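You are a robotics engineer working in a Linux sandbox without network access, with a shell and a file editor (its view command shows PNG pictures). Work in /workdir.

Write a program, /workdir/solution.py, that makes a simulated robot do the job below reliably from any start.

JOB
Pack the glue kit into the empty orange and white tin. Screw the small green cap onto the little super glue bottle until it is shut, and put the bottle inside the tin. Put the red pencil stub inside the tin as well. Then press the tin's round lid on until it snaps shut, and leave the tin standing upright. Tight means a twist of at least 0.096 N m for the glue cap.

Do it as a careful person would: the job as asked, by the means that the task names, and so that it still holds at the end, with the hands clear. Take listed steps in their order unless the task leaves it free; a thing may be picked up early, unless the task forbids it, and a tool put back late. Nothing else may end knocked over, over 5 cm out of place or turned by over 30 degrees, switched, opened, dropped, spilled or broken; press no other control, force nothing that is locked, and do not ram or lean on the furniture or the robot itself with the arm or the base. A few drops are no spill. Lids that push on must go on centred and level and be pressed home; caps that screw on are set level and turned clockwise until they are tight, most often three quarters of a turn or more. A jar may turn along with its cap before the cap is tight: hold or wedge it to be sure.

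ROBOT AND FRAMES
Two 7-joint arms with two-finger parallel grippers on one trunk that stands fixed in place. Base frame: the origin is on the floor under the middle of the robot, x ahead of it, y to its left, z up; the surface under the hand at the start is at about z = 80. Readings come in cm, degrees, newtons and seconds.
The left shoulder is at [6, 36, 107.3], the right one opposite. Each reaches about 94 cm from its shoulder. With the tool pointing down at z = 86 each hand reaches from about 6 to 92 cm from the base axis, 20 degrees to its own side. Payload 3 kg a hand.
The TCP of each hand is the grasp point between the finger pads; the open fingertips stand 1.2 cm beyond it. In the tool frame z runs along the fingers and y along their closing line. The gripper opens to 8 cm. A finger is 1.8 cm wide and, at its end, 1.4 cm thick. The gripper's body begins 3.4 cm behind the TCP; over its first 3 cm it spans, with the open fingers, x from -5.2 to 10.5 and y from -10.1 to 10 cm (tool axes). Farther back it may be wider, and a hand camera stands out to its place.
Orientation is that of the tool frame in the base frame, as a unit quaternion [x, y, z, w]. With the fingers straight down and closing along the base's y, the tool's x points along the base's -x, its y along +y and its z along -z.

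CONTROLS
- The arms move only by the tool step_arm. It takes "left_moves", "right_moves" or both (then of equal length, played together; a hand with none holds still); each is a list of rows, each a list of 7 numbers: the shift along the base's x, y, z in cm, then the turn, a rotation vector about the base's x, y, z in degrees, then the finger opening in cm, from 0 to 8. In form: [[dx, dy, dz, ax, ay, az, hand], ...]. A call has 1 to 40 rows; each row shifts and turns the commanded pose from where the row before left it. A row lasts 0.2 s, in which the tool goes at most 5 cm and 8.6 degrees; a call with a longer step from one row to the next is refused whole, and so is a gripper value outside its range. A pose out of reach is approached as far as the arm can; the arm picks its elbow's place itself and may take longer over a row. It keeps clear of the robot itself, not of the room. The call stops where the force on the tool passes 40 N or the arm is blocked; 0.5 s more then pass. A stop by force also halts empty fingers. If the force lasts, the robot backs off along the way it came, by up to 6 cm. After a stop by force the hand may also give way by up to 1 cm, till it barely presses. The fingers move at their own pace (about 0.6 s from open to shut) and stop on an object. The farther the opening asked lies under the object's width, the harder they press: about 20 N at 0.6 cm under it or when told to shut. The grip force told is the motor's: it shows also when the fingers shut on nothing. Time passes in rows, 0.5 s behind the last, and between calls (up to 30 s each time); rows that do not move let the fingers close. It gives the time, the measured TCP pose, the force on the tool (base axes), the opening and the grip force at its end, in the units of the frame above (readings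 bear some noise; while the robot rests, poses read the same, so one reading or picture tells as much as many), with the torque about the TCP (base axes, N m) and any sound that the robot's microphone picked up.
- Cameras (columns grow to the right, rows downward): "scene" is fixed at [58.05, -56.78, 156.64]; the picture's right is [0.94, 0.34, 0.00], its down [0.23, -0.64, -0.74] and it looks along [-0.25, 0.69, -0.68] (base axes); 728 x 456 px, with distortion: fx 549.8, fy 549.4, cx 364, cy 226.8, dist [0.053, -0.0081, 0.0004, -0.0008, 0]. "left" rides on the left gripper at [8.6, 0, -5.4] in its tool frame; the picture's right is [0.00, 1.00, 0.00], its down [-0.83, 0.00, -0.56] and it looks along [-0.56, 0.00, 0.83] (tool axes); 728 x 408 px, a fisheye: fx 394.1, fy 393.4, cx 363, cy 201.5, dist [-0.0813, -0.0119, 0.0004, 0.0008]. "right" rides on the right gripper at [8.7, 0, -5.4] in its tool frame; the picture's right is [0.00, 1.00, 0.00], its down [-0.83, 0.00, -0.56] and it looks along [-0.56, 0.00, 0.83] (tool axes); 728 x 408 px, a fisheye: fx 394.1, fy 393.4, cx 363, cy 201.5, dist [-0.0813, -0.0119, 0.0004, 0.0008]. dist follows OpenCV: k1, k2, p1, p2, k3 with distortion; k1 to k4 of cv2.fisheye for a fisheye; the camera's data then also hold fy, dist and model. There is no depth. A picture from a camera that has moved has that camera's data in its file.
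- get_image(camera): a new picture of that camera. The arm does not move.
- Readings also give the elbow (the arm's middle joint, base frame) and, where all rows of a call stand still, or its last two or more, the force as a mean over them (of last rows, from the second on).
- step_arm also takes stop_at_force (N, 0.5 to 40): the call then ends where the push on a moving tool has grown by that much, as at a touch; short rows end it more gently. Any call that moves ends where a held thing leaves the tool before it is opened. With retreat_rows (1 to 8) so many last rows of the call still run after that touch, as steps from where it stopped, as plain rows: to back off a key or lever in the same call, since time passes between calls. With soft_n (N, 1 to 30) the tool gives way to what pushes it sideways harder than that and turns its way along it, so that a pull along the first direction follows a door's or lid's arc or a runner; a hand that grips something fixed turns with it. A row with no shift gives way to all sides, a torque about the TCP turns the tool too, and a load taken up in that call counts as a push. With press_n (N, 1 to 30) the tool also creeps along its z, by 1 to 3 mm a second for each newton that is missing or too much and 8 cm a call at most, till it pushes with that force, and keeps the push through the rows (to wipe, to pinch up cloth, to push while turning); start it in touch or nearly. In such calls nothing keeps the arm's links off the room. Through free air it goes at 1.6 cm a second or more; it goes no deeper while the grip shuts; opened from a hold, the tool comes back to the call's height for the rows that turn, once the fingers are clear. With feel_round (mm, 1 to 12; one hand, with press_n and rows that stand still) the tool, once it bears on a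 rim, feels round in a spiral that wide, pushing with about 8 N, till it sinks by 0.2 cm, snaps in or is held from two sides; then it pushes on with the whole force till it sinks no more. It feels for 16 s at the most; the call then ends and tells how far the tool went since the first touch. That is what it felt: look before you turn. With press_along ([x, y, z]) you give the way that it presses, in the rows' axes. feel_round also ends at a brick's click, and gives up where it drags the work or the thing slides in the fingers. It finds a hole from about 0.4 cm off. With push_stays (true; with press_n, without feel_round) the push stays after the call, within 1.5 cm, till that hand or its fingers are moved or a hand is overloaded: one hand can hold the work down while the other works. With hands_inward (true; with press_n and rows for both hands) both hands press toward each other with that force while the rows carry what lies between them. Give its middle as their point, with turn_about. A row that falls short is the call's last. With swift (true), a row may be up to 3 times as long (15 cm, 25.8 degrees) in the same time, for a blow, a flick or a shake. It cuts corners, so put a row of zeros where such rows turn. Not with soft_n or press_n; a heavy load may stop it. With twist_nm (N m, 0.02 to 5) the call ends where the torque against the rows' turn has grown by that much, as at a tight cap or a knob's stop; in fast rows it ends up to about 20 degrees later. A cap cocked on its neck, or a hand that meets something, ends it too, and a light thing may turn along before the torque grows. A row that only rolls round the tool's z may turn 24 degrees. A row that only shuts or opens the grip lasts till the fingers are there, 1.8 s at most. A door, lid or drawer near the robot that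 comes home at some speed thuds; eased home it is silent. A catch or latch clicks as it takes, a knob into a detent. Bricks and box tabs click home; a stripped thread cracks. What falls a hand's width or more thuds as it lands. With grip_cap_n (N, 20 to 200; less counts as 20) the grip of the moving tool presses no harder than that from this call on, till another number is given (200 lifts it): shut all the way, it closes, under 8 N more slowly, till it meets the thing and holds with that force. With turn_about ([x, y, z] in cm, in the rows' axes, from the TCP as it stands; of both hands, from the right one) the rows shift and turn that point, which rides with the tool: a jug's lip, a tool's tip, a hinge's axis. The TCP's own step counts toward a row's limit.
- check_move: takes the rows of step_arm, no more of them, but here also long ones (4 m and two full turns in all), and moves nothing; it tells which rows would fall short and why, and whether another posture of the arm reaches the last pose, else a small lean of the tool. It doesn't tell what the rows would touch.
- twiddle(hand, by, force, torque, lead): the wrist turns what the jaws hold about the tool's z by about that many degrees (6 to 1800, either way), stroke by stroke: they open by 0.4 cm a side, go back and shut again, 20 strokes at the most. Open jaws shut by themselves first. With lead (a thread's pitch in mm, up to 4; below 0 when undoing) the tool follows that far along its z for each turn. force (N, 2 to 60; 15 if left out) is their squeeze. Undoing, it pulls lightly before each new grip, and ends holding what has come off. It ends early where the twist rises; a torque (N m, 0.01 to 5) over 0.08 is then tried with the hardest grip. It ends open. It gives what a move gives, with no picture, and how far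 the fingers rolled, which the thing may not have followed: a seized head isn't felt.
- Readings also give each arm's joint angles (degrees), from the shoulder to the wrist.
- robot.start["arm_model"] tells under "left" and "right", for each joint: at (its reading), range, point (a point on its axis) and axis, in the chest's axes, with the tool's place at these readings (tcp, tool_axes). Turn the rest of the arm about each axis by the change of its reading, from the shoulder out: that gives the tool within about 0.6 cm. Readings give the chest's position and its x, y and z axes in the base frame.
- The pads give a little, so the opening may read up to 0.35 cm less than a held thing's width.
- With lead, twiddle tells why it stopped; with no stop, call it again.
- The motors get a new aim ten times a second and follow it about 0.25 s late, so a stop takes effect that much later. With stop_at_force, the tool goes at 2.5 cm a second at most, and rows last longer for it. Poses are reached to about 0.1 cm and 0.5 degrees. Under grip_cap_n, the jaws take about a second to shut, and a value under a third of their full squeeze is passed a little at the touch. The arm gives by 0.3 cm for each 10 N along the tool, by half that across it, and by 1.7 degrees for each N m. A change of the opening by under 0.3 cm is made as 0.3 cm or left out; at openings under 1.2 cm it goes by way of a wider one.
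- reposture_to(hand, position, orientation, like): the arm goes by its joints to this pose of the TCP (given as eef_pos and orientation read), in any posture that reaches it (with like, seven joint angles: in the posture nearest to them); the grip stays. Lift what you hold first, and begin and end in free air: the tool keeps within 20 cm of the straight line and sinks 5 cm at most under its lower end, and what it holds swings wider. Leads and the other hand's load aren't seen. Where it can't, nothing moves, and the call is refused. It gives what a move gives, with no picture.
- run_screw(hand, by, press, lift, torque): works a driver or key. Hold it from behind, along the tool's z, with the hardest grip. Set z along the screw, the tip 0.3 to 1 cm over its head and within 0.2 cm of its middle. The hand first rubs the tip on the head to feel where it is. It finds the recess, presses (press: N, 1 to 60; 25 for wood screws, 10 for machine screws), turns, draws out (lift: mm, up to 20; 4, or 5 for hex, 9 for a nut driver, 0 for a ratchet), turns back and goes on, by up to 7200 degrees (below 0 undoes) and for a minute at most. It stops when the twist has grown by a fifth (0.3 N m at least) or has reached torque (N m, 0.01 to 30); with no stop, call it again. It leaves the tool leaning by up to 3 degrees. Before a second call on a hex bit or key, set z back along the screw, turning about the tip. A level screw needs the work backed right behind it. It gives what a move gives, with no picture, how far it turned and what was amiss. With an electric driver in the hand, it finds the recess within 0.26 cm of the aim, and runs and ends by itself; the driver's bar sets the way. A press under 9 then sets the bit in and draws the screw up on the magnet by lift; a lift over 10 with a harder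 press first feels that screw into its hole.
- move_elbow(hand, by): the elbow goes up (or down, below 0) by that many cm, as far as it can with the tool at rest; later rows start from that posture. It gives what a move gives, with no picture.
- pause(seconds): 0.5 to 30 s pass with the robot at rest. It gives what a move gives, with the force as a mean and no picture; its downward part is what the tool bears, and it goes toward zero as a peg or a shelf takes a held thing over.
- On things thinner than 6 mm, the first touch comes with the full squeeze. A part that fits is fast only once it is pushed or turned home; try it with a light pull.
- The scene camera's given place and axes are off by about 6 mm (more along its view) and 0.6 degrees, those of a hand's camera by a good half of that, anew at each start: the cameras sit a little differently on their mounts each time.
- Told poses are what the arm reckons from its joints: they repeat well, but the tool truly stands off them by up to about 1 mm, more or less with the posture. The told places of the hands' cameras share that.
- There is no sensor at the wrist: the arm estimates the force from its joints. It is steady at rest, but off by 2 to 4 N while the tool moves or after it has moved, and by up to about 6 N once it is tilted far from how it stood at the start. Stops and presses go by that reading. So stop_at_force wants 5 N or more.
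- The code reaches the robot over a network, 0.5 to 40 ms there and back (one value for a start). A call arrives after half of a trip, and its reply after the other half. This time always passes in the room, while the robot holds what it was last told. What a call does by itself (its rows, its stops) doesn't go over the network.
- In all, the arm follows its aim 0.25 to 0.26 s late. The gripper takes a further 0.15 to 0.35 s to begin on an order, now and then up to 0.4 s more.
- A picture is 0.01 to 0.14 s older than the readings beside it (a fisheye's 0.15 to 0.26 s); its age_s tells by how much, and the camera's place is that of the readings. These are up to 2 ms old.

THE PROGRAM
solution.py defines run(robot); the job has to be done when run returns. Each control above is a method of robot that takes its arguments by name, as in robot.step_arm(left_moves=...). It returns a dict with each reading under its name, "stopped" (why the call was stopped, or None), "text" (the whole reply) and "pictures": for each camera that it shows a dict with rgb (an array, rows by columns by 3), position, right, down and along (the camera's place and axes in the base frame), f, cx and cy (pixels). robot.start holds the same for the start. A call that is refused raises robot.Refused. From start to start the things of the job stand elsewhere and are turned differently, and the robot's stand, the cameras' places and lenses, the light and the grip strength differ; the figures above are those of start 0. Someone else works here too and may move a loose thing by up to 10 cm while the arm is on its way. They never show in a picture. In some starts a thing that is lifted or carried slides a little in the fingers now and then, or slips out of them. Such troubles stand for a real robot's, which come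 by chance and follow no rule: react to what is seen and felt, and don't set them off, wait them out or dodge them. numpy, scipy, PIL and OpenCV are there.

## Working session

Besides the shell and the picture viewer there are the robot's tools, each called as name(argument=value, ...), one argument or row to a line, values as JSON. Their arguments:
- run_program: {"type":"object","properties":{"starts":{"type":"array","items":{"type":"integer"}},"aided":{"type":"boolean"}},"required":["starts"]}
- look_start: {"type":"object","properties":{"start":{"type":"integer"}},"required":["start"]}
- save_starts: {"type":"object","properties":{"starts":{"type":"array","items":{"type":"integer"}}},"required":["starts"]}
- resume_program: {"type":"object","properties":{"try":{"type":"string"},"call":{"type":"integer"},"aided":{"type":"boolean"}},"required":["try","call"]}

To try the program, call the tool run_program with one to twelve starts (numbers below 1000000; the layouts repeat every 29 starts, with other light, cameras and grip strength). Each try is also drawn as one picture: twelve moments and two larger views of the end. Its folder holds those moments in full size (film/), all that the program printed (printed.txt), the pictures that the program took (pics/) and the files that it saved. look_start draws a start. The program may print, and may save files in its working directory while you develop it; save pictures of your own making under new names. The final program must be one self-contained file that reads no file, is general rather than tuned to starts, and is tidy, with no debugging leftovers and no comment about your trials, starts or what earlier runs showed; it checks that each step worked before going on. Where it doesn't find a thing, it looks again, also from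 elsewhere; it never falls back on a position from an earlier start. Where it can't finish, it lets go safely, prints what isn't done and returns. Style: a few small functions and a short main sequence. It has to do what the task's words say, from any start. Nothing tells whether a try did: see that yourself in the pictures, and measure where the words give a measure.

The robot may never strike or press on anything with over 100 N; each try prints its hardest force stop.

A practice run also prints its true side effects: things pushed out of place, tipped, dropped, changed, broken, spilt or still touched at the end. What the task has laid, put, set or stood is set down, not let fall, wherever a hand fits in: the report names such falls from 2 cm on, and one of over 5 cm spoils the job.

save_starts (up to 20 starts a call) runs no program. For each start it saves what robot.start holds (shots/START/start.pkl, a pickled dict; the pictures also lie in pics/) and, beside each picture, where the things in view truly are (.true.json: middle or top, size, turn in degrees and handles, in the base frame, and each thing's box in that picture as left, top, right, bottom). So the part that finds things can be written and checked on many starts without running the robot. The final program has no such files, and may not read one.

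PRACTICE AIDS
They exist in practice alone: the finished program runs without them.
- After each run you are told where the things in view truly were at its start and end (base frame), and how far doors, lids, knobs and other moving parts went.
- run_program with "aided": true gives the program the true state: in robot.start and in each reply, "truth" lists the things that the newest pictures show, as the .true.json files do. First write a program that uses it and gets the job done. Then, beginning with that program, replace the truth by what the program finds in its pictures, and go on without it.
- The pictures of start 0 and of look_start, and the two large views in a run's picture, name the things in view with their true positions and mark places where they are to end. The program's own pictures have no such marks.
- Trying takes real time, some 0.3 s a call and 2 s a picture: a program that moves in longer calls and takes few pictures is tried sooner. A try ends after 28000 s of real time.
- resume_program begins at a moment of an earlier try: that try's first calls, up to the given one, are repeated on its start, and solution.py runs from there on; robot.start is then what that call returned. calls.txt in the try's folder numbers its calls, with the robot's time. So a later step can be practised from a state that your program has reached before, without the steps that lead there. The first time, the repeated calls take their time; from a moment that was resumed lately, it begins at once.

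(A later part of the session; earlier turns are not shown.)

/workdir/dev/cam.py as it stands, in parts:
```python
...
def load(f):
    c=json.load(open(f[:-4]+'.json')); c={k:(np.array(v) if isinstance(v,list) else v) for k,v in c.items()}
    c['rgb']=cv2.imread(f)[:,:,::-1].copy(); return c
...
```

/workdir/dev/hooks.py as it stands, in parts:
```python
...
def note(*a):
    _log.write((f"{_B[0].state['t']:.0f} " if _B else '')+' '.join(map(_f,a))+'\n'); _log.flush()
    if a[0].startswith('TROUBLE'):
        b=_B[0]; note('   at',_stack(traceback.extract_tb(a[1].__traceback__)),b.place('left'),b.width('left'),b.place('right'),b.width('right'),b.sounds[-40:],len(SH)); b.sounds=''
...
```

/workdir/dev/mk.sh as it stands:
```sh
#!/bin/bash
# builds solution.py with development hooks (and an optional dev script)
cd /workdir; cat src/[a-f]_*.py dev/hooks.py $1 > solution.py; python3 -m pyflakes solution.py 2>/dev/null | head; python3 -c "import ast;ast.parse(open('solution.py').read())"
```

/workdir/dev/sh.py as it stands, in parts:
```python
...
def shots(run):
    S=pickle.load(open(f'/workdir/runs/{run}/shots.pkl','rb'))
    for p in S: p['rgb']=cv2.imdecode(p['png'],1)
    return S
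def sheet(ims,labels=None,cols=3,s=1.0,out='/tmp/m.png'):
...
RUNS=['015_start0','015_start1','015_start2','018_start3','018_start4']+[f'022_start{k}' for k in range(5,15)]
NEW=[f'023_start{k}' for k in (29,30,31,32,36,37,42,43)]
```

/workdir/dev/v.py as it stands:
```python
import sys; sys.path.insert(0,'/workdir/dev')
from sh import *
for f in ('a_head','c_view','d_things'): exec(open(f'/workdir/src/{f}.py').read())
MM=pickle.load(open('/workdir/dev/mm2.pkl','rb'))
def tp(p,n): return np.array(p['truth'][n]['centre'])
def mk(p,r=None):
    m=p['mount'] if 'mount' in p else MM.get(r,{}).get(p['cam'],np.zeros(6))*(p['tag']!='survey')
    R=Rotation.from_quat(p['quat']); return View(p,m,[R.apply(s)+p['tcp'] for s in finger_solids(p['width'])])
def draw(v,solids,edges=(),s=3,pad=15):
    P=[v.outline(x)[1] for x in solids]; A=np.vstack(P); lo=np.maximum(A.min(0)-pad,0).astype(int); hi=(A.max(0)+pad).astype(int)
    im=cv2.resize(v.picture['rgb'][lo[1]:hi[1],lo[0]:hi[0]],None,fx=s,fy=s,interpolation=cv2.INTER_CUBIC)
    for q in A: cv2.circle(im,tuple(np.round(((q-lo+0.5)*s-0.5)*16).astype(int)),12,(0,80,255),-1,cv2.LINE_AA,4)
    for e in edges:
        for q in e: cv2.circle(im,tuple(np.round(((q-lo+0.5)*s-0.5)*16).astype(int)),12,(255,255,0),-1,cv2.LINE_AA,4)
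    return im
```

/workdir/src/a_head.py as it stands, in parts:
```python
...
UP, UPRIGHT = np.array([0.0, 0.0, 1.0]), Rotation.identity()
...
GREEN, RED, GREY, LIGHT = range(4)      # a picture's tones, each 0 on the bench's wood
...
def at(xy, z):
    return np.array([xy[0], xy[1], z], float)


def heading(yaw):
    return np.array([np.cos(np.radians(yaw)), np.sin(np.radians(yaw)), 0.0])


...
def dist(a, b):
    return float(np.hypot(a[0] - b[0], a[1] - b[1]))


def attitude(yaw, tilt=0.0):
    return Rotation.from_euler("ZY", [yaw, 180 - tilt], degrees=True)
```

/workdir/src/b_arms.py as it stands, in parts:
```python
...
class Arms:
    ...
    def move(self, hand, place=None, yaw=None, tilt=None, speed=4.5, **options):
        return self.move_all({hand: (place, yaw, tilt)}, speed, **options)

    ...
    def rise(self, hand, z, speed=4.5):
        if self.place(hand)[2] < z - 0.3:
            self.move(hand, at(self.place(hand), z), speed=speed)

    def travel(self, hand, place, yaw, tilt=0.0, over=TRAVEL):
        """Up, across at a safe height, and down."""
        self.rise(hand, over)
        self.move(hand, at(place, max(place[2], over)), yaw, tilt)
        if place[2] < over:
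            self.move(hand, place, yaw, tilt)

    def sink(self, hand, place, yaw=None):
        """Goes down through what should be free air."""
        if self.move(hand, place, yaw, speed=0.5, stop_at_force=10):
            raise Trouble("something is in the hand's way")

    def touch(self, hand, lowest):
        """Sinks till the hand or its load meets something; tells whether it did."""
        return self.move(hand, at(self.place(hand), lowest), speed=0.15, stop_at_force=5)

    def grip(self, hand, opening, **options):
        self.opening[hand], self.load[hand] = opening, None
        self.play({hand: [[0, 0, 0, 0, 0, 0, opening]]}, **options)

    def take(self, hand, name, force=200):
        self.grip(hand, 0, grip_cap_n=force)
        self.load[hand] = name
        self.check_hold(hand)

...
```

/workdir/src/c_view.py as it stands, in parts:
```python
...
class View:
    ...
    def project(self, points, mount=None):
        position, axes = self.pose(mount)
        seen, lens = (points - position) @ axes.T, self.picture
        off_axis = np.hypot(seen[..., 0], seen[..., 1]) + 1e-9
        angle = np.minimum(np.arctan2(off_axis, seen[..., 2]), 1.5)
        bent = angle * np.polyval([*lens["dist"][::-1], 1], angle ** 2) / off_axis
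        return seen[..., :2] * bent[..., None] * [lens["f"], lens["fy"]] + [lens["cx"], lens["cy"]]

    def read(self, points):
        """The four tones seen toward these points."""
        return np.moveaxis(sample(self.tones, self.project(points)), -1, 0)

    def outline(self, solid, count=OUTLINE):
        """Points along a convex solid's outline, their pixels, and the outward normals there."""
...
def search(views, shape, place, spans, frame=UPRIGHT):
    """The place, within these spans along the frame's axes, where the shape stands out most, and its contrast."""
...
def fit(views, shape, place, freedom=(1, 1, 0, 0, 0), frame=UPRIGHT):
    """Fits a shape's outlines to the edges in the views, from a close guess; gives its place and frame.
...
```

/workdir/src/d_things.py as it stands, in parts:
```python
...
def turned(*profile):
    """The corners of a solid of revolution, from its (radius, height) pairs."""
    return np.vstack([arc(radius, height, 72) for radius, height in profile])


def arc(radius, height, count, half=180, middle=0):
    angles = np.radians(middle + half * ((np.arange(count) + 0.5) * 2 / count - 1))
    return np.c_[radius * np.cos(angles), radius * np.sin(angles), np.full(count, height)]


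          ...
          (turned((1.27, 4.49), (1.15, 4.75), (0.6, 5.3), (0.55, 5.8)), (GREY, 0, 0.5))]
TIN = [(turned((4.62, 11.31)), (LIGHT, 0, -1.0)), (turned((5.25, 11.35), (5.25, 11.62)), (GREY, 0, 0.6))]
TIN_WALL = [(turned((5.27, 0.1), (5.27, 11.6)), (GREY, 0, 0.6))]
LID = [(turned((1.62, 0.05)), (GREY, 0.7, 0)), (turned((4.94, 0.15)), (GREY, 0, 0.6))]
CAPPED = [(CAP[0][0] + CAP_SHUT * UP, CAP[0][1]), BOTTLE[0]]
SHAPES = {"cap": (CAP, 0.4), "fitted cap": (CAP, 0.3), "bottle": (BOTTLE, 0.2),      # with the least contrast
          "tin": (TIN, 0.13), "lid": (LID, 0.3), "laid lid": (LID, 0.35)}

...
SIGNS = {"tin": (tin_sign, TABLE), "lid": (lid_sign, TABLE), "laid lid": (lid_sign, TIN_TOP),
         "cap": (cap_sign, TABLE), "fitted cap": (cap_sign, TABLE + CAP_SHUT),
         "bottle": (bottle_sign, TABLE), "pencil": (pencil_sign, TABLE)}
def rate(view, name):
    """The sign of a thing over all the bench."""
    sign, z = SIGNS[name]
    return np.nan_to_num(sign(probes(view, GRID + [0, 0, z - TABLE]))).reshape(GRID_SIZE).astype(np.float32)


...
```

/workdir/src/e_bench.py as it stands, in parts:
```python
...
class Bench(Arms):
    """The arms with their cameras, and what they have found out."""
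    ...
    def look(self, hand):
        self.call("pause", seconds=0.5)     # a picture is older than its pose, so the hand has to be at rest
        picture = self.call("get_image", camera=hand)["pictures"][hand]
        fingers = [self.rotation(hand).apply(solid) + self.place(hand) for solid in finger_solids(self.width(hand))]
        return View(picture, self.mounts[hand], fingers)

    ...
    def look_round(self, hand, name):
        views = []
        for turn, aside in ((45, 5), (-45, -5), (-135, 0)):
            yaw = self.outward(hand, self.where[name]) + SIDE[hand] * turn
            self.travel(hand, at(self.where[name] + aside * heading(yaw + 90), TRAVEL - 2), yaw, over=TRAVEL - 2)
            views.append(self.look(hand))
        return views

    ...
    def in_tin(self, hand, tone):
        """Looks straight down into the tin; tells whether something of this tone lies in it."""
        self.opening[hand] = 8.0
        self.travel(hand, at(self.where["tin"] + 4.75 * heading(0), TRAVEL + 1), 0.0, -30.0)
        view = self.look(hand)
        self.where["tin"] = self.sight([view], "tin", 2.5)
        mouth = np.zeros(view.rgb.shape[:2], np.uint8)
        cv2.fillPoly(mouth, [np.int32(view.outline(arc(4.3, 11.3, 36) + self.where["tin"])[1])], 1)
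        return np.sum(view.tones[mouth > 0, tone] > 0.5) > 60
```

View /tmp/m.png

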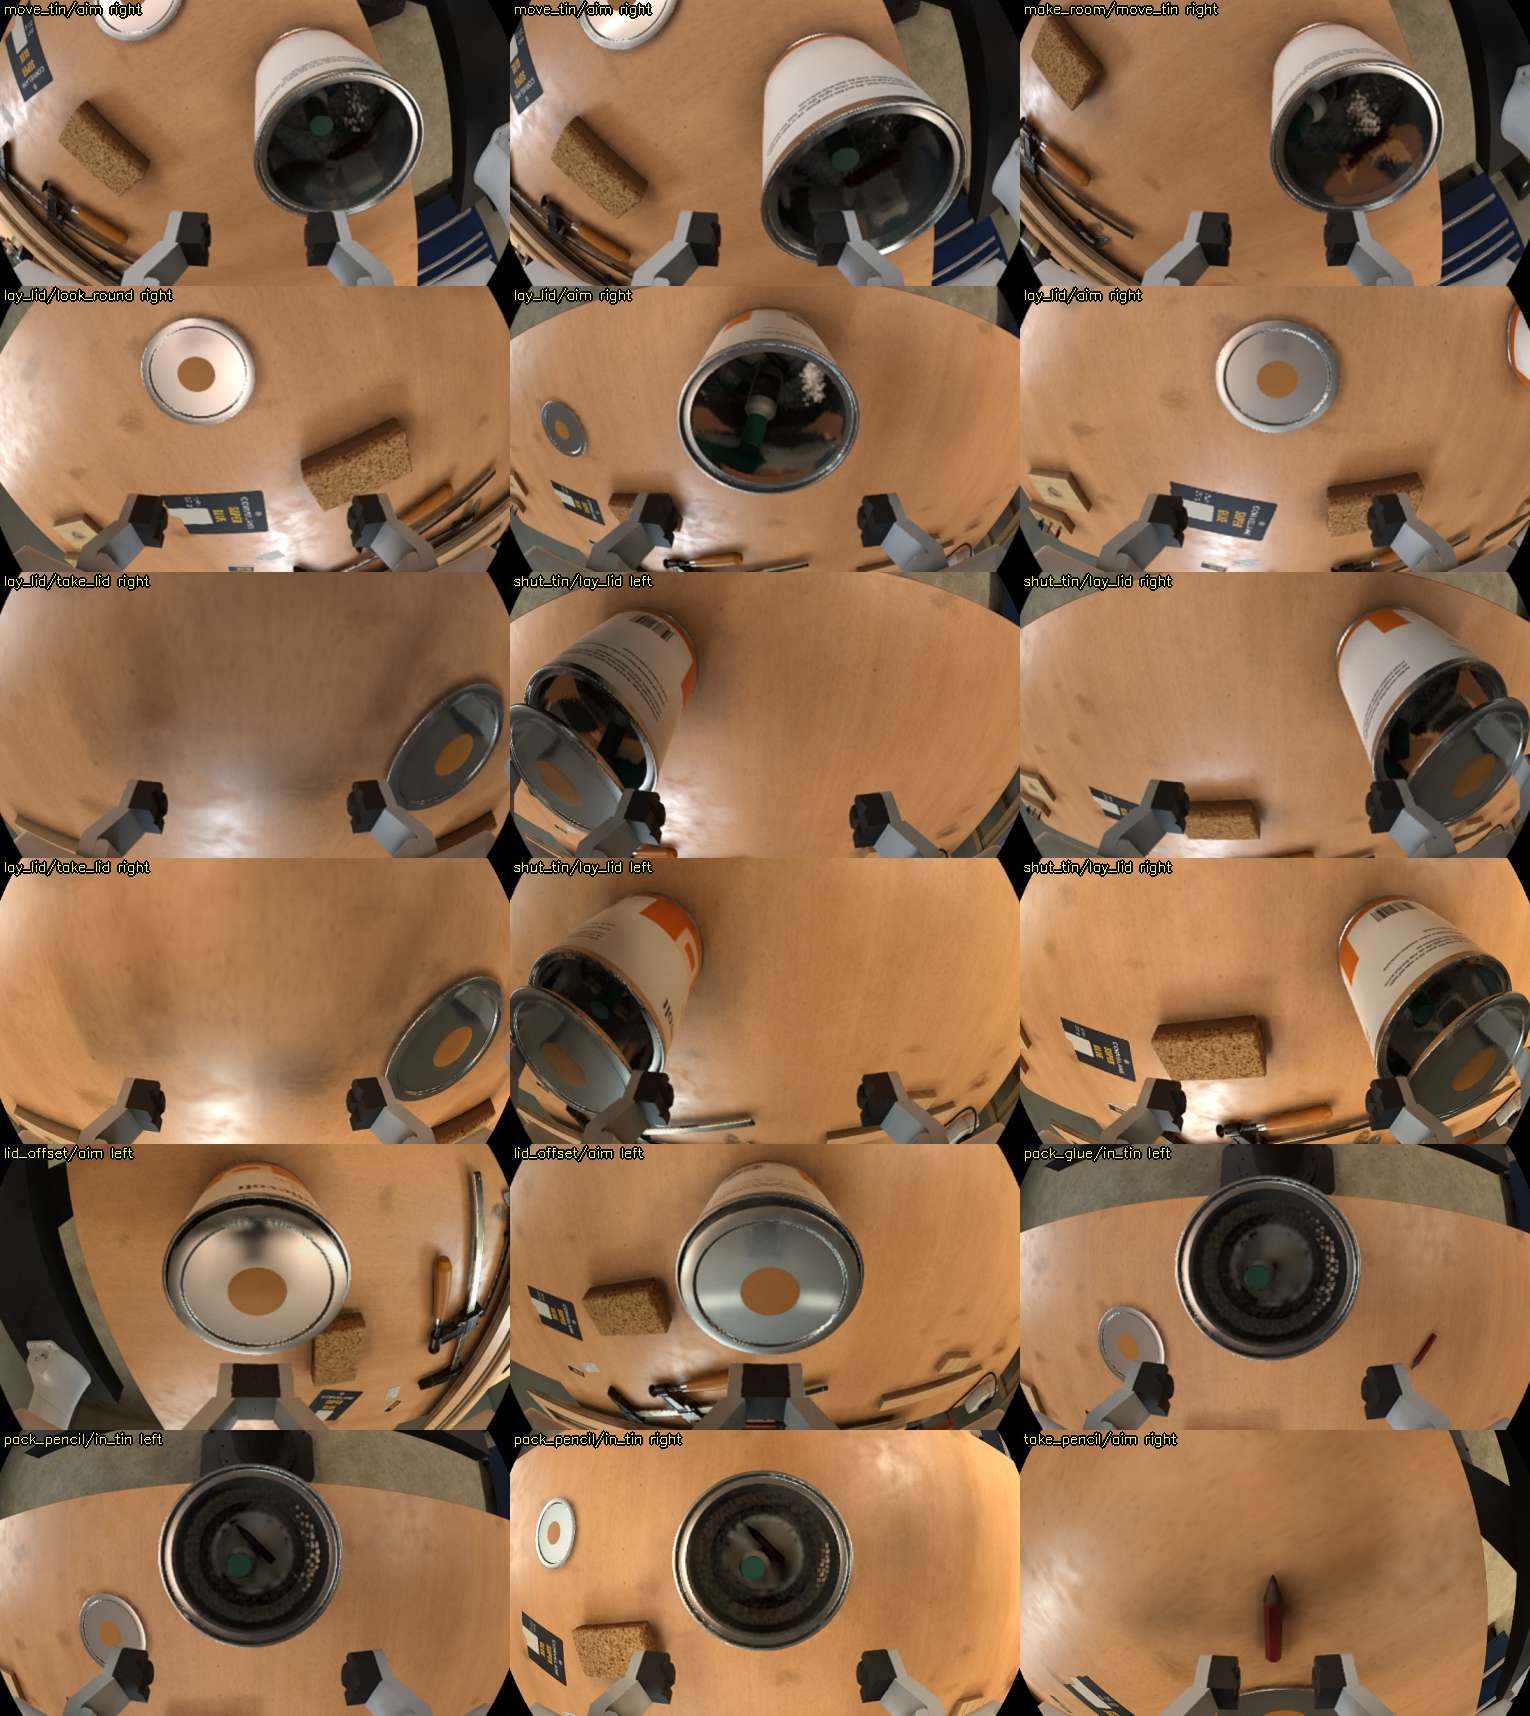

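```bash
cd /workdir && cat > dev/t17.py <<'E'
from v import *
import time,os
for r in ('027_start58','027_start62'):
    S=shots(r)
    for i,p in enumerate(S):
        if p['tag']=='shut_tin/lay_lid' and p['cam']=='left':
            V=[mk(p),mk(S[i+1])]; t=at(S[i+1]['truth']['tin']['centre'],80)
            out=[]
            for n,sh in (('TIN',TIN),('WALL',TIN_WALL),('both',TIN+TIN_WALL)):
                q,c=search(V,sh,t+[.3,-.2,0],(1.5,1.5,0)); f=fit(V,sh,q)[0]; c2=search(V,sh,t+[6,0,0],(1.5,1.5,0))[1];c3=search(V,sh,t+[0,6,0],(1.5,1.5,0))[1]
                out.append(f'{n} {c:.2f}/{c2:.2f},{c3:.2f} {np.round((q-t)[:2],2)} {np.round((f-t)[:2],2)}')
            print(r,i,' | '.join(out))
S=shots('027_start62')
fs=sorted(glob.glob('/workdir/runs/027_start62/pics/*.png'))
print(len(fs),len(S)); t0=os.path.getmtime(fs[0])
print([(round(S[i-3]['t']),round(os.path.getmtime(f)-t0)) for i,f in enumerate(fs) if i>=3 and i-3<len(S)])
t=time.time(); v=mk(S[0]); print('view',time.time()-t)
for n in SIGNS: t=time.time(); rate(v,n); print(n,round(time.time()-t,2),end='; ')
E
cd dev && python3 t17.py
```

```text
027_start58 52 TIN 0.12/0.03,0.04 [-0.14 -0.16] [-0.03 -0.06] | WALL 0.25/0.04,0.08 [-0.09 -0.2 ] [ 0.07 -0.06] | both 0.16/0.02,0.06 [-0.14 -0.16] [ 0.01 -0.07]
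027_start58 64 TIN 0.12/0.04,0.04 [-0.8  0.5] [-0.76  0.48] | WALL 0.27/0.04,0.08 [-0.16 -0.2 ] [ 0.04 -0.09] | both 0.16/0.03,0.05 [-0.18 -0.16] [-0.02 -0.08]
027_start58 77 TIN 0.12/0.02,0.05 [-0.2  -0.14] [-0.08 -0.07] | WALL 0.24/0.04,0.08 [-0.2  -0.26] [-0.19 -0.17] | both 0.16/0.02,0.06 [-0.2  -0.16] [-0.14 -0.14]
027_start58 90 TIN 0.12/0.03,0.04 [-0.74  0.56] [-0.71  0.55] | WALL 0.26/0.04,0.08 [-0.25 -0.2 ] [-0.15 -0.14] | both 0.16/0.03,0.04 [-0.18 -0.14] [-0.18 -0.14]
027_start62 52 TIN 0.19/0.02,0.04 [0.06 0.  ] [0.04 0.06] | WALL 0.26/0.03,0.07 [-0.14 -0.1 ] [-0.09  0.  ] | both 0.18/0.02,0.04 [0. 0.] [0.03 0.06]
59 56
[(2, 0), (4, 0), (8, 0), (9, 0), (16, 0), (20, 0), (24, 0), (32, 0), (33, 0), (41, 0), (42, 0), (49, 0), (53, 0), (58, 0), (71, 0), (76, 0), (81, 0), (89, 0), (97, 0), (101, 0), (112, 0), (123, 0), (130, 0), (132, 0), (183, 0), (185, 0), (191, 0), (201, 0), (205, 0), (206, 0), (216, 0), (217, 0), (229, 0), (236, 0), (250, 0), (251, 0), (257, 0), (258, 0), (267, 0), (274, 0), (287, 0), (295, 0), (299, 0), (300, 0), (308, 0), (309, 0), (319, 0), (324, 0), (328, 0), (335, 0), (340, 0), (354, 0), (370, 0), (371, 0), (386, 0), (390, 0)]
view 0.03309464454650879
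tin 0.54; lid 0.86; laid lid 0.44; cap 0.06; fitted cap 0.07; bottle 0.3; pencil 0.1; 
```

```bash
cd /workdir && cat > dev/t18.py <<'E'
from v import *
for r in ('024_start0','024_start33','027_start58','027_start62'):
    S=shots(r); n=0
    for i,p in enumerate(S):
        if p['tag'].endswith('in_tin') and n<3:
            n+=1
            v=mk(p); t=at(p['truth']['tin']['centre'],80)
            mouth=np.zeros(v.rgb.shape[:2],np.uint8); cv2.fillPoly(mouth,[np.int32(v.outline(arc(4.3,11.3,36)+t)[1])],1)
            print(r,i,p['tag'],'G',[int(np.sum(v.tones[mouth>0,GREEN]>k)) for k in (.3,.5,.7,.9)],'R',[int(np.sum(v.tones[mouth>0,RED]>k)) for k in (.3,.4,.5,.7,.9)])
E1=[];E2=[]
for r in RUNS+NEW+['024_start0','024_start33','027_start58','027_start62']:
    S=shots(r); out=[]
    for i,p in enumerate(S):
        if p['truth'].get('tin') is None: continue
        t=at(p['truth']['tin']['centre'],80)
        if not ((p['tag'] in('tin',) or 'stow_bottle' in p['tag'] or 'move_tin' in p['tag'] or 'in_tin' in p['tag'] or p['tag']=='pack_pencil/aim') and dist(t,p['tcp'])<7): continue
        v=mk(p,r); row=[]
        for sh in (TIN,TIN+TIN_WALL):
            q,c=search([v],sh,t+[.7,-.5,0],(2.5,2.5,0)); f=fit([v],sh,q)[0]
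            c2=max(search([v],sh,t+6*heading(a),(2.5,2.5,0))[1] for a in (0,90,180,270))
            row+=[c,c2,dist(f,t)]
        E1.append(row)
E1=np.array(E1); print(len(E1)); print(np.round(np.percentile(E1,[0,5,50,95,100],axis=0),2))
E
cd dev && python3 t18.py
```

```text
024_start0 32 pack_glue/in_tin G [3, 0, 0, 0] R [0, 0, 0, 0, 0]
024_start0 41 pack_glue/in_tin G [8, 0, 0, 0] R [0, 0, 0, 0, 0]
024_start0 50 pack_glue/in_tin G [35, 0, 0, 0] R [14, 2, 0, 0, 0]
024_start33 30 pack_glue/in_tin G [25, 0, 0, 0] R [1, 0, 0, 0, 0]
024_start33 39 pack_glue/in_tin G [24, 0, 0, 0] R [2, 0, 0, 0, 0]
024_start33 48 pack_glue/in_tin G [35, 0, 0, 0] R [0, 0, 0, 0, 0]
027_start58 28 pack_glue/in_tin G [1108, 985, 897, 778] R [0, 0, 0, 0, 0]
027_start58 37 pack_pencil/in_tin G [1093, 984, 896, 760] R [351, 252, 180, 52, 2]
027_start62 27 pack_glue/in_tin G [1015, 903, 837, 742] R [3, 0, 0, 0, 0]
027_start62 41 pack_pencil/in_tin G [1015, 932, 861, 752] R [402, 264, 155, 62, 5]
139
[[0.16 0.03 0.   0.21 0.03 0.  ]
 [0.23 0.04 0.02 0.25 0.04 0.02]
 [0.43 0.06 0.11 0.39 0.06 0.11]
 [0.53 0.08 0.57 0.49 0.08 0.64]
 [0.59 0.11 1.02 0.59 0.09 1.03]]
```

```bash
cd /workdir && head -30 runs/023_start29/log.txt | cut -c1-220; echo; head -48 runs/023_start43/log.txt | cut -c1-220; echo; grep -i -E "held|lifted" runs/023_start30/log.txt | cut -c1-200
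```

```text
tin w 0.350
tin w 0.350
21.100 tin moved to [ 37.9 -15.5] tin [37.8, -15.5, 85.8] yaw 121.000 tilt 0 [80.0, 91.7]
cap clearance 4.179
cap grip 1.560 27.300
49.400 cap gripped cap in hand [-0.02, -0.03, 1.42] tilt 0 w 1.560 z [80.0, 82.8] 
51.600 cap lifted cap in hand [-0.06, -0.0, 1.4] tilt 0 w 1.560 z [93.2, 96.0] 
53.400 TROUBLE a move ended early: stopped in row 6 (left hand): the held thing left the tool; the commanded pose is now the measured one heard: thud [55.55, 37.07, 96.05] 0.000 [40.01, -48.0, 114.02] 4.050
62.100 now cap [54.5, 35.2, 81.4] yaw -117.000 tilt 0 [80.0, 82.8]
62.100 now bottle [59.0, 43.9, 83.9] yaw 48.000 tilt 0 [80.0, 87.8]
62.100 now tin [37.8, -15.5, 85.8] yaw 121.000 tilt 0 [80.0, 91.7]
62.100 now lid [48.0, -18.0, 80.2] yaw -90.000 tilt 0 [80.0, 80.3]
62.100 now pencil [48.5, 16.2, 80.4] yaw -35.000 tilt 0 [80.0, 80.8]
pencil grip 0.670
75.200 pencil lifted pencil in hand [0.02, 0.03, 1.06] tilt 0 w 0.670 z [95.5, 96.3] heard: thud
79.000 pencil over tin pencil in hand [0.06, -0.04, 1.03] tilt 1 w 0.670 z [96.5, 97.4] 
88.700 in tin pencil [37.1, -14.8, 80.8] yaw 44.000 tilt 0 [80.4, 81.2]
88.700  bottle [59.0, 43.9, 83.9] yaw 48.000 tilt 0 [80.0, 87.8]
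119.600 TROUBLE tin near  [47.92, -6.52, 83.99] 8.000 [47.99, -29.62, 84.02] 8.000
129.400 now cap [54.5, 35.2, 81.4] yaw -117.000 tilt 0 [80.0, 82.8]
129.400 now bottle [59.0, 43.9, 83.9] yaw 48.000 tilt 0 [80.0, 87.8]
129.400 now tin [37.8, -15.5, 85.8] yaw 121.000 tilt 0 [80.0, 91.7]
129.400 now lid [48.0, -18.0, 80.2] yaw -90.000 tilt 0 [80.0, 80.3]
129.400 now pencil [37.1, -14.8, 80.8] yaw 44.000 tilt 0 [80.4, 81.2]

tin w 0.000
tin w 0.000
19.300 tin moved to [37.9  3.4] tin [40.4, -2.7, 85.8] yaw 163.000 tilt 0 [80.0, 91.7]
cap clearance 18.027
cap grip 1.580 22.900
41.500 cap gripped cap in hand [0.02, 0.07, 1.4] tilt 0 w 1.580 z [80.0, 82.8] 
43.600 cap lifted cap in hand [-0.01, 0.06, 1.55] tilt 0 w 1.570 z [93.0, 95.8] 
56.200 cap carried cap in hand [-0.11, -0.01, 2.17] tilt 1 w 1.550 z [88.0, 90.8] 
peck 0 [76.22, 32.16, 89.28] 85.700
peck 1 [76.16, 32.33, 89.1] 85.500
rel 224.000 223.000
100.300 bottle lifted bottle in hand [0.07, -0.02, 5.04] tilt 0 w 1.550 z [91.6, 99.4] 
103.600 TROUBLE a move ended early: stopped in row 13 (left hand): the held thing left the tool; the commanded pose is now the measured one heard: thud [58.07, 18.08, 101.97] 0.000 [58.06, 6.87, 104.94] 7.000
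114.200 now cap [52.8, 8.9, 81.3] yaw -14.000 tilt 90 [80.4, 82.1]
114.200 now bottle [53.5, 11.7, 81.3] yaw 167.000 tilt 90 [79.5, 83.1]
114.200 now tin [40.4, -2.7, 85.8] yaw 163.000 tilt 0 [80.0, 91.7]
114.200 now lid [48.0, -18.0, 80.2] yaw -90.000 tilt 0 [80.0, 80.3]
114.200 now pencil [48.1, 18.5, 80.4] yaw 148.000 tilt 0 [80.0, 80.8]
pencil grip 0.670
128.000 pencil lifted pencil in hand [-0.1, -0.04, 1.05] tilt 0 w 0.670 z [95.5, 96.3] heard: thud
129.500 TROUBLE a move ended early: stopped in row 6 (left hand): the held thing left the tool; the commanded pose is now the measured one heard: thud [43.77, 6.6, 97.56] 0.000 [39.99, -48.0, 113.93] 7.000
138.900 now cap [52.8, 8.9, 81.3] yaw -14.000 tilt 90 [80.4, 82.1]
138.900 now bottle [53.5, 11.7, 81.3] yaw 167.000 tilt 90 [79.5, 83.1]
138.900 now tin [40.4, -2.7, 85.8] yaw 163.000 tilt 0 [80.0, 91.7]
138.900 now lid [48.0, -18.0, 80.2] yaw -90.000 tilt 0 [80.0, 80.3]
138.900 now pencil [44.7, 8.8, 80.4] yaw -177.000 tilt 45 [79.8, 80.9]
166.200 TROUBLE tin near heard: thud [47.98, -6.41, 84.04] 7.940 [47.97, -29.66, 83.99] 7.990
176.500 now cap [52.8, 8.9, 81.3] yaw -14.000 tilt 90 [80.4, 82.1]
176.500 now bottle [53.5, 11.7, 81.3] yaw 167.000 tilt 90 [79.5, 83.1]
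176.500 now tin [39.9, -3.6, 85.8] yaw 163.000 tilt 0 [80.0, 91.7]
176.500 now lid [48.0, -18.0, 80.2] yaw -90.000 tilt 0 [80.0, 80.3]
176.500 now pencil [44.7, 8.8, 80.4] yaw -177.000 tilt 45 [79.8, 80.9]

42.600 cap lifted cap in hand [0.01, -0.0, 1.33] tilt 1 w 1.570 z [93.2, 96.1] 
89.700 bottle lifted bottle in hand [-0.05, 0.0, 4.26] tilt 1 w 1.570 z [92.6, 100.5] 
139.200 pencil lifted pencil in hand [0.02, 0.01, 1.02] tilt 0 w 0.650 z [95.6, 96.4] 
```

```bash
cd /workdir && python3 - <<'E'
s=open('src/d_things.py').read()
s=s.replace('''TIN = [(turned((4.62, 11.31)), (LIGHT, 0, -1.0)), (turned((5.25, 11.35), (5.25, 11.62)), (GREY, 0, 0.6))]
TIN_WALL = [(turned((5.27, 0.1), (5.27, 11.6)), (GREY, 0, 0.6))]
''','''TIN_WALL = [(turned((5.27, 0.1), (5.27, 11.6)), (GREY, 0, 0.6))]
TIN = [(turned((4.62, 11.31)), (LIGHT, 0, -1.0)), (turned((5.25, 11.35), (5.25, 11.62)), (GREY, 0, 0.6)), *TIN_WALL]
''').replace('"tin": (TIN, 0.13)','"tin": (TIN, 0.12)')
open('src/d_things.py','w').write(s)
s=open('src/e_bench.py').read()
s=s.replace("tone] > 0.5) > 60","tone] > 0.4) > 40")
open('src/e_bench.py','w').write(s)
E
cat > dev/e12.py <<'E'

def dev_run(robot):
    b=Bench(robot); b.opening={'left':0,'right':8}; b.load['left']='cap'; b.mounts['left'][:]=[0.32,-0.06,-0.7,0.18,-0.39,-0.15]
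    b.rise('left',86); b.move('left',np.array([55,28,86.]),-90.,-45.); b.touch('left',80.5); b.grip('left',4); b.rise('left',95); b.move('left',None,None,0.)
    b.look('left'); t=TR['glue cap']; note(t); b.where['cap']=at(t['centre'],80)
    b.look_round('left','cap')
    for yaw in (-90.,90.):
        for z,tilt in ((86,0.),(84,0.),(85,20.)):
            b.travel('left',at(b.where['cap']-heading(yaw)*(z-81)*np.tan(np.radians(tilt)),z),yaw,tilt,over=88); b.look('left')
    note(TR['glue cap'])
E
dev/mk.sh dev/e12.py
```

```text
(no output)
```

resume_program(
  try="runs/024_start0",
  call=59,
  aided=true,
)

```text
start 0: the program ran to its end; ended at 91 s after 8 calls; force stops 0; side effects: none; picture: runs/028_start0/film.png
truly, at the start (base frame, cm): super glue bottle middle [59.0, 43.9, 83.9], turned 48.0 degrees; wood varnish tin middle [38.9, -1.5, 85.8], turned 120.0 degrees; pencil stub middle [48.5, 16.2, 80.4], turned -35.0 degrees; glue cap middle [52.0, 30.0, 81.4], turned -90.0 degrees; sanding block middle [62.5, -7.0, 81.5], turned -82.0 degrees; lid middle [48.0, -18.0, 80.2], turned -90.0 degrees
truly, at the end (base frame, cm): super glue bottle middle [59.0, 43.9, 83.9], turned 48.0 degrees; wood varnish tin middle [38.9, -1.5, 85.8], turned 120.0 degrees; pencil stub middle [48.5, 16.2, 80.4], turned -35.0 degrees; glue cap middle [55.0, 28.6, 80.8], turned 178.0 degrees; pine spacer block middle [76.5, 45.0, 80.9], turned -10.0 degrees; bar clamp screw handle middle [76.4, 2.1, 81.3], turned to 0.0 degrees (shut -432.0, open 4032.0); clamping batten middle [84.5, 45.0, 80.9], turned -84.0 degrees; sanding block middle [62.5, -7.0, 81.5], turned -82.0 degrees; caliper power button middle [90.5, 17.0, 81.6], slid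 to -0.0 (shut 0.0, open 0.1); caliper zero button middle [90.5, 14.7, 81.6], slid to -0.0 (shut 0.0, open 0.1); caliper slider middle [91.3, 15.2, 80.8], slid to 0.0 (shut 0.0, open 15.0); maple test piece middle [64.0, -53.5, 80.9], turned -86.0 degrees; digital caliper middle [90.4, 8.1, 80.4], turned -89.0 degrees; bar clamp clutch lever middle [83.1, -2.9, 81.3], turned to -0.0 degrees (shut 0.0, open 14.0)
truly, parts that move: bar clamp screw handle turns from -432 (shut) to 4032 (open) degrees: 0 at the start, 0 to 0 on the way, 0 at the end; bar clamp pad slides from -3 (shut) to 28 (open) mm: 0 at the start, 0 to 0 on the way, 0 at the end; bar clamp clutch lever turns from 0 (shut) to 14 (open) degrees: -0 at the start, -0 to -0 on the way, -0 at the end; bar clamp jaw slides from 30 (shut) to 325 (open) mm: 122.5 at the start, 122.5 to 122.5 on the way, 122.5 at the end; caliper slider slides from 0 (shut) to 150 (open) mm: 0 at the start, 0 to 0 on the way, 0 at the end; caliper power button slides from 0 (shut) to 1 (open) mm: -0 at the start, -0 to -0 on the way, -0 at the end; caliper zero button slides from 0 (shut) to 1 (open) mm: -0 at the start, -0 to -0 on the way, -0 at the end
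ERROR
```

```bash
cd /workdir && cat runs/028_start0/log.txt; python3 dev/sh.py 028_start0 "range(1,10)" 3 0.8
```

```text
86   touch left True [55.1, 27.98, 82.22]
91 {'name': 'glue cap', 'centre': [55.0, 28.6, 80.8], 'size': [1.6, 1.6, 2.8], 'yaw': 178.0, 'tilt': 90, 'foot_top_z': [79.7, 82.0]}
91 ERROR
Traceback (most recent call last):
  File "solution.py", line 1088, in run
    try: globals().get('dev_run',_run)(robot); note('end')
         ~~~~~~~~~~~~~~~~~~~~~~~~~~~~~^^^^^^^
  File "solution.py", line 1095, in dev_run
    b.look('left'); t=TR['glue cap']; note(t); b.where['cap']=at(t['centre'],80)
                                      ~~~~^^^
  File "solution.py", line 1051, in note
    if a[0].startswith('TROUBLE'):
       ^^^^^^^^^^^^^^^
AttributeError: 'dict' object has no attribute 'startswith'Traceback (most recent call last):
  File "/workdir/dev/sh.py", line 18, in <module>
    sheet([S[i]['rgb'] for i in idx],[f"{i} {S[i]['tag']} {S[i]['cam']}" for i in idx],int(sys.argv[3]) if len(sys.argv)>3 else 4,float(sys.argv[4]) if len(sys.argv)>4 else 0.5)
           ~^^^
IndexError: list index out of range
```

View /tmp/m.png

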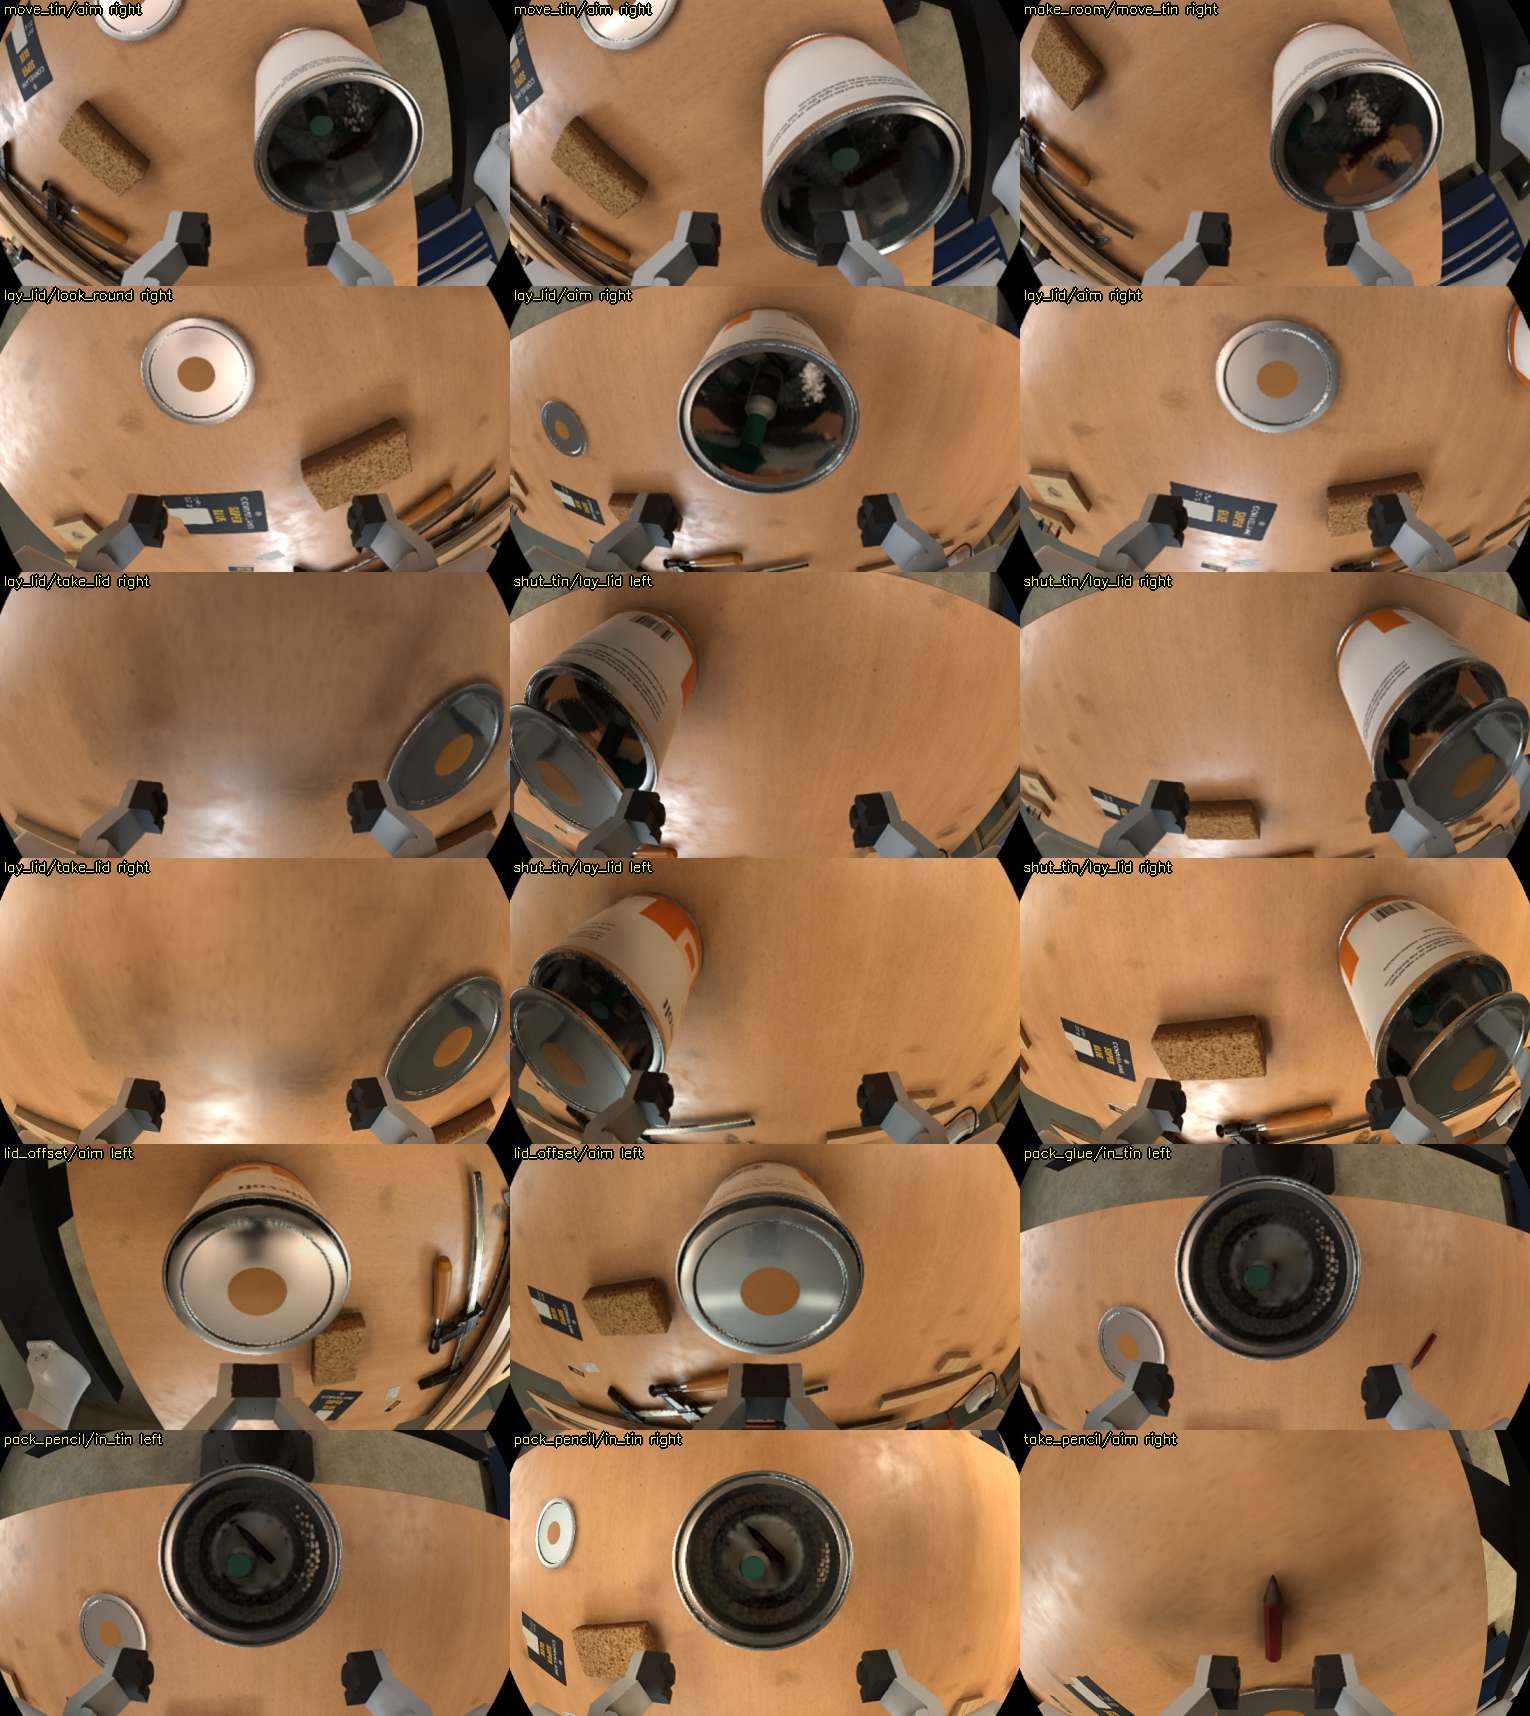

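```bash
cd /workdir && sed -i "s/if a\[0\].startswith/if str(a[0]).startswith/" dev/hooks.py && rm /tmp/m.png && cat > dev/e12.py <<'E'

def dev_run(robot):
    b=Bench(robot); b.opening={'left':0,'right':8}; b.load['left']='cap'; b.mounts['left'][:]=[0.32,-0.06,-0.7,0.18,-0.39,-0.15]
    def see():
        b.look('left'); t=TR['glue cap']; note(t); b.where['cap']=at(t['centre'],80)
    def lay():
        b.rise('left',86); b.move('left',np.array([55,28,86.]),-90.,-45.); b.touch('left',80.5); b.grip('left',4); b.rise('left',95); b.move('left',None,None,0.); see()
    def stand(yaw):
        p=at(b.where['cap']+0.6*heading(yaw),81.55); al=attitude(yaw,-47).apply(UP)
        b.travel('left',p-6*al,yaw,-47.,over=90); b.sink('left',p); b.take('left','cap'); b.rise('left',86); b.move('left',None,yaw,32.); b.touch('left',81.5); b.grip('left',4); b.rise('left',92); b.move('left',None,None,0.); see()
    lay()
    b.look_round('left','cap')
    for yaw in (-90.,90.):
        for z,tilt in ((86,0.),(83,0.)):
            b.travel('left',at(b.where['cap'],z),yaw,tilt,over=88); b.look('left')
    stand(90.); b.look_round('left','cap')
    b.travel('left',at(b.where['cap'],85.5),-90.,0.,over=88); b.look('left'); b.sink('left',at(b.where['cap'],82.3)); b.take('left','cap'); lay(); stand(90.); b.look_round('left','cap')
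E
dev/mk.sh dev/e12.py
```

```text
(no output)
```

resume_program(
  try="runs/024_start0",
  call=59,
  aided=true,
)

```text
start 0: the program ran to its end; ended at 194 s after 80 calls; force stops 0; side effects: super glue/cap is still touched; picture: runs/029_start0/film.png
truly, at the start (base frame, cm): super glue bottle middle [59.0, 43.9, 83.9], turned 48.0 degrees; wood varnish tin middle [38.9, -1.5, 85.8], turned 120.0 degrees; pencil stub middle [48.5, 16.2, 80.4], turned -35.0 degrees; glue cap middle [52.0, 30.0, 81.4], turned -90.0 degrees; sanding block middle [62.5, -7.0, 81.5], turned -82.0 degrees; lid middle [48.0, -18.0, 80.2], turned -90.0 degrees
truly, at the end (base frame, cm): super glue bottle middle [59.0, 43.9, 83.9], turned 48.0 degrees; wood varnish tin middle [38.9, -1.5, 85.8], turned 120.0 degrees; pencil stub middle [48.5, 16.2, 80.4], turned -35.0 degrees; glue cap middle [54.5, 28.8, 83.8], turned -155.0 degrees; pine spacer block middle [76.5, 45.0, 80.9], turned -10.0 degrees; bar clamp screw handle middle [76.4, 2.1, 81.3], turned to 0.0 degrees (shut -432.0, open 4032.0); clamping batten middle [84.5, 45.0, 80.9], turned -84.0 degrees; sanding block middle [62.5, -7.0, 81.5], turned -82.0 degrees; caliper power button middle [90.5, 17.0, 81.6], slid to -0.0 (shut 0.0, open 0.1); caliper zero button middle [90.5, 14.7, 81.6], slid to -0.0 (shut 0.0, open 0.1); caliper slider middle [91.3, 15.2, 80.8], slid to 0.0 (shut 0.0, open 15.0); maple test piece middle [64.0, -53.5, 80.9], turned -86.0 degrees; digital caliper middle [90.4, 8.1, 80.4], turned -89.0 degrees; bar clamp clutch lever middle [83.1, -2.9, 81.3], turned to -0.0 degrees (shut 0.0, open 14.0); bar clamp jaw middle [84.6, -4.1, 81.3], slid to 12.25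 (shut 3.0, open 32.5)
truly, parts that move: bar clamp screw handle turns from -432 (shut) to 4032 (open) degrees: 0 at the start, 0 to 0 on the way, 0 at the end; caliper slider slides from 0 (shut) to 150 (open) mm: 0 at the start, 0 to 0 on the way, 0 at the end; bar clamp clutch lever turns from 0 (shut) to 14 (open) degrees: -0 at the start, -0 to -0 on the way, -0 at the end; bar clamp jaw slides from 30 (shut) to 325 (open) mm: 122.5 at the start, 122.5 to 122.5 on the way, 122.5 at the end; bar clamp pad slides from -3 (shut) to 28 (open) mm: 0 at the start, 0 to 0 on the way, 0 at the end; caliper power button slides from 0 (shut) to 1 (open) mm: -0 at the start, -0 to -0 on the way, -0 at the end; caliper zero button slides from 0 (shut) to 1 (open) mm: -0 at the start, -0 to -0 on the way, -0 at the end
ERROR
```

```bash
cd /workdir && cat runs/029_start0/log.txt; cd dev; python3 - <<'E'
from v import *
S=shots('029_start0'); ims=[]
for p in S:
    v=mk(p); c=v.project(np.array(p['truth']['cap']['centre'])).astype(int)
    im=np.pad(p['rgb'],((60,60),(60,60),(0,0)))[c[1]+10:c[1]+110,c[0]+10:c[0]+110]; ims.append(im)
sheet(ims,[f"{i} {p['tag'][-10:]}" for i,p in enumerate(S)],6,2.4)
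E
```

```text
86   touch left True [55.1, 27.98, 82.22]
91 {'name': 'glue cap', 'centre': [55.0, 28.6, 80.8], 'size': [1.6, 1.6, 2.8], 'yaw': 178.0, 'tilt': 90, 'foot_top_z': [79.7, 82.0]}
131 take left cap 1.58 19.90 call 41
141   touch left True [54.99, 29.22, 82.35]
145 {'name': 'glue cap', 'centre': [55.1, 29.4, 81.4], 'size': [1.6, 1.6, 2.8], 'yaw': 129.0, 'tilt': 180, 'foot_top_z': [80.0, 82.8]}
164 take left cap 1.60 20.10 call 65
173   touch left True [54.96, 27.97, 82.25]
178 {'name': 'glue cap', 'centre': [54.5, 27.6, 80.8], 'size': [1.6, 1.6, 2.8], 'yaw': 176.0, 'tilt': 90, 'foot_top_z': [79.7, 81.9]}
188 take left cap 1.58 20.00 call 77
194 ERROR
Traceback (most recent call last):
  File "solution.py", line 1088, in run
    try: globals().get('dev_run',_run)(robot); note('end')
         ~~~~~~~~~~~~~~~~~~~~~~~~~~~~~^^^^^^^
  File "solution.py", line 1107, in dev_run
    b.travel('left',at(b.where['cap'],85.5),-90.,0.,over=88); b.look('left'); b.sink('left',at(b.where['cap'],82.3)); b.take('left','cap'); lay(); stand(90.); b.look_round('left','cap')
                                                                                                                                                   ~~~~~^^^^^
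  File "solution.py", line 1100, in stand
    b.travel('left',p-6*al,yaw,-47.,over=90); b.sink('left',p); b.take('left','cap'); b.rise('left',86); b.move('left',None,yaw,32.); b.touch('left',81.5); b.grip('left',4); b.rise('left',92); b.move('left',None,None,0.); see()
                                                                                                                                      ~~~~~~~^^^^^^^^^^^^^
  File "solution.py", line 1072, in w
    r=f(*a,**k); after(r,*a,**k); return r
  File "solution.py", line 179, in touch
    return self.move(hand, at(self.place(hand), lowest), speed=0.15, stop_at_force=5)
           ~~~~~~~~~^^^^^^^^^^^^^^^^^^^^^^^^^^^^^^^^^^^^^^^^^^^^^^^^^^^^^^^^^^^^^^^^^
  File "solution.py", line 148, in move
    return self.move_all({hand: (place, yaw, tilt)}, speed, **options)
           ~~~~~~~~~~~~~^^^^^^^^^^^^^^^^^^^^^^^^^^^^^^^^^^^^^^^^^^^^^^
  File "solution.py", line 144, in move_all
    raise Trouble("a place is out of reach")
<run_path>.Trouble: a place is out of reach
```

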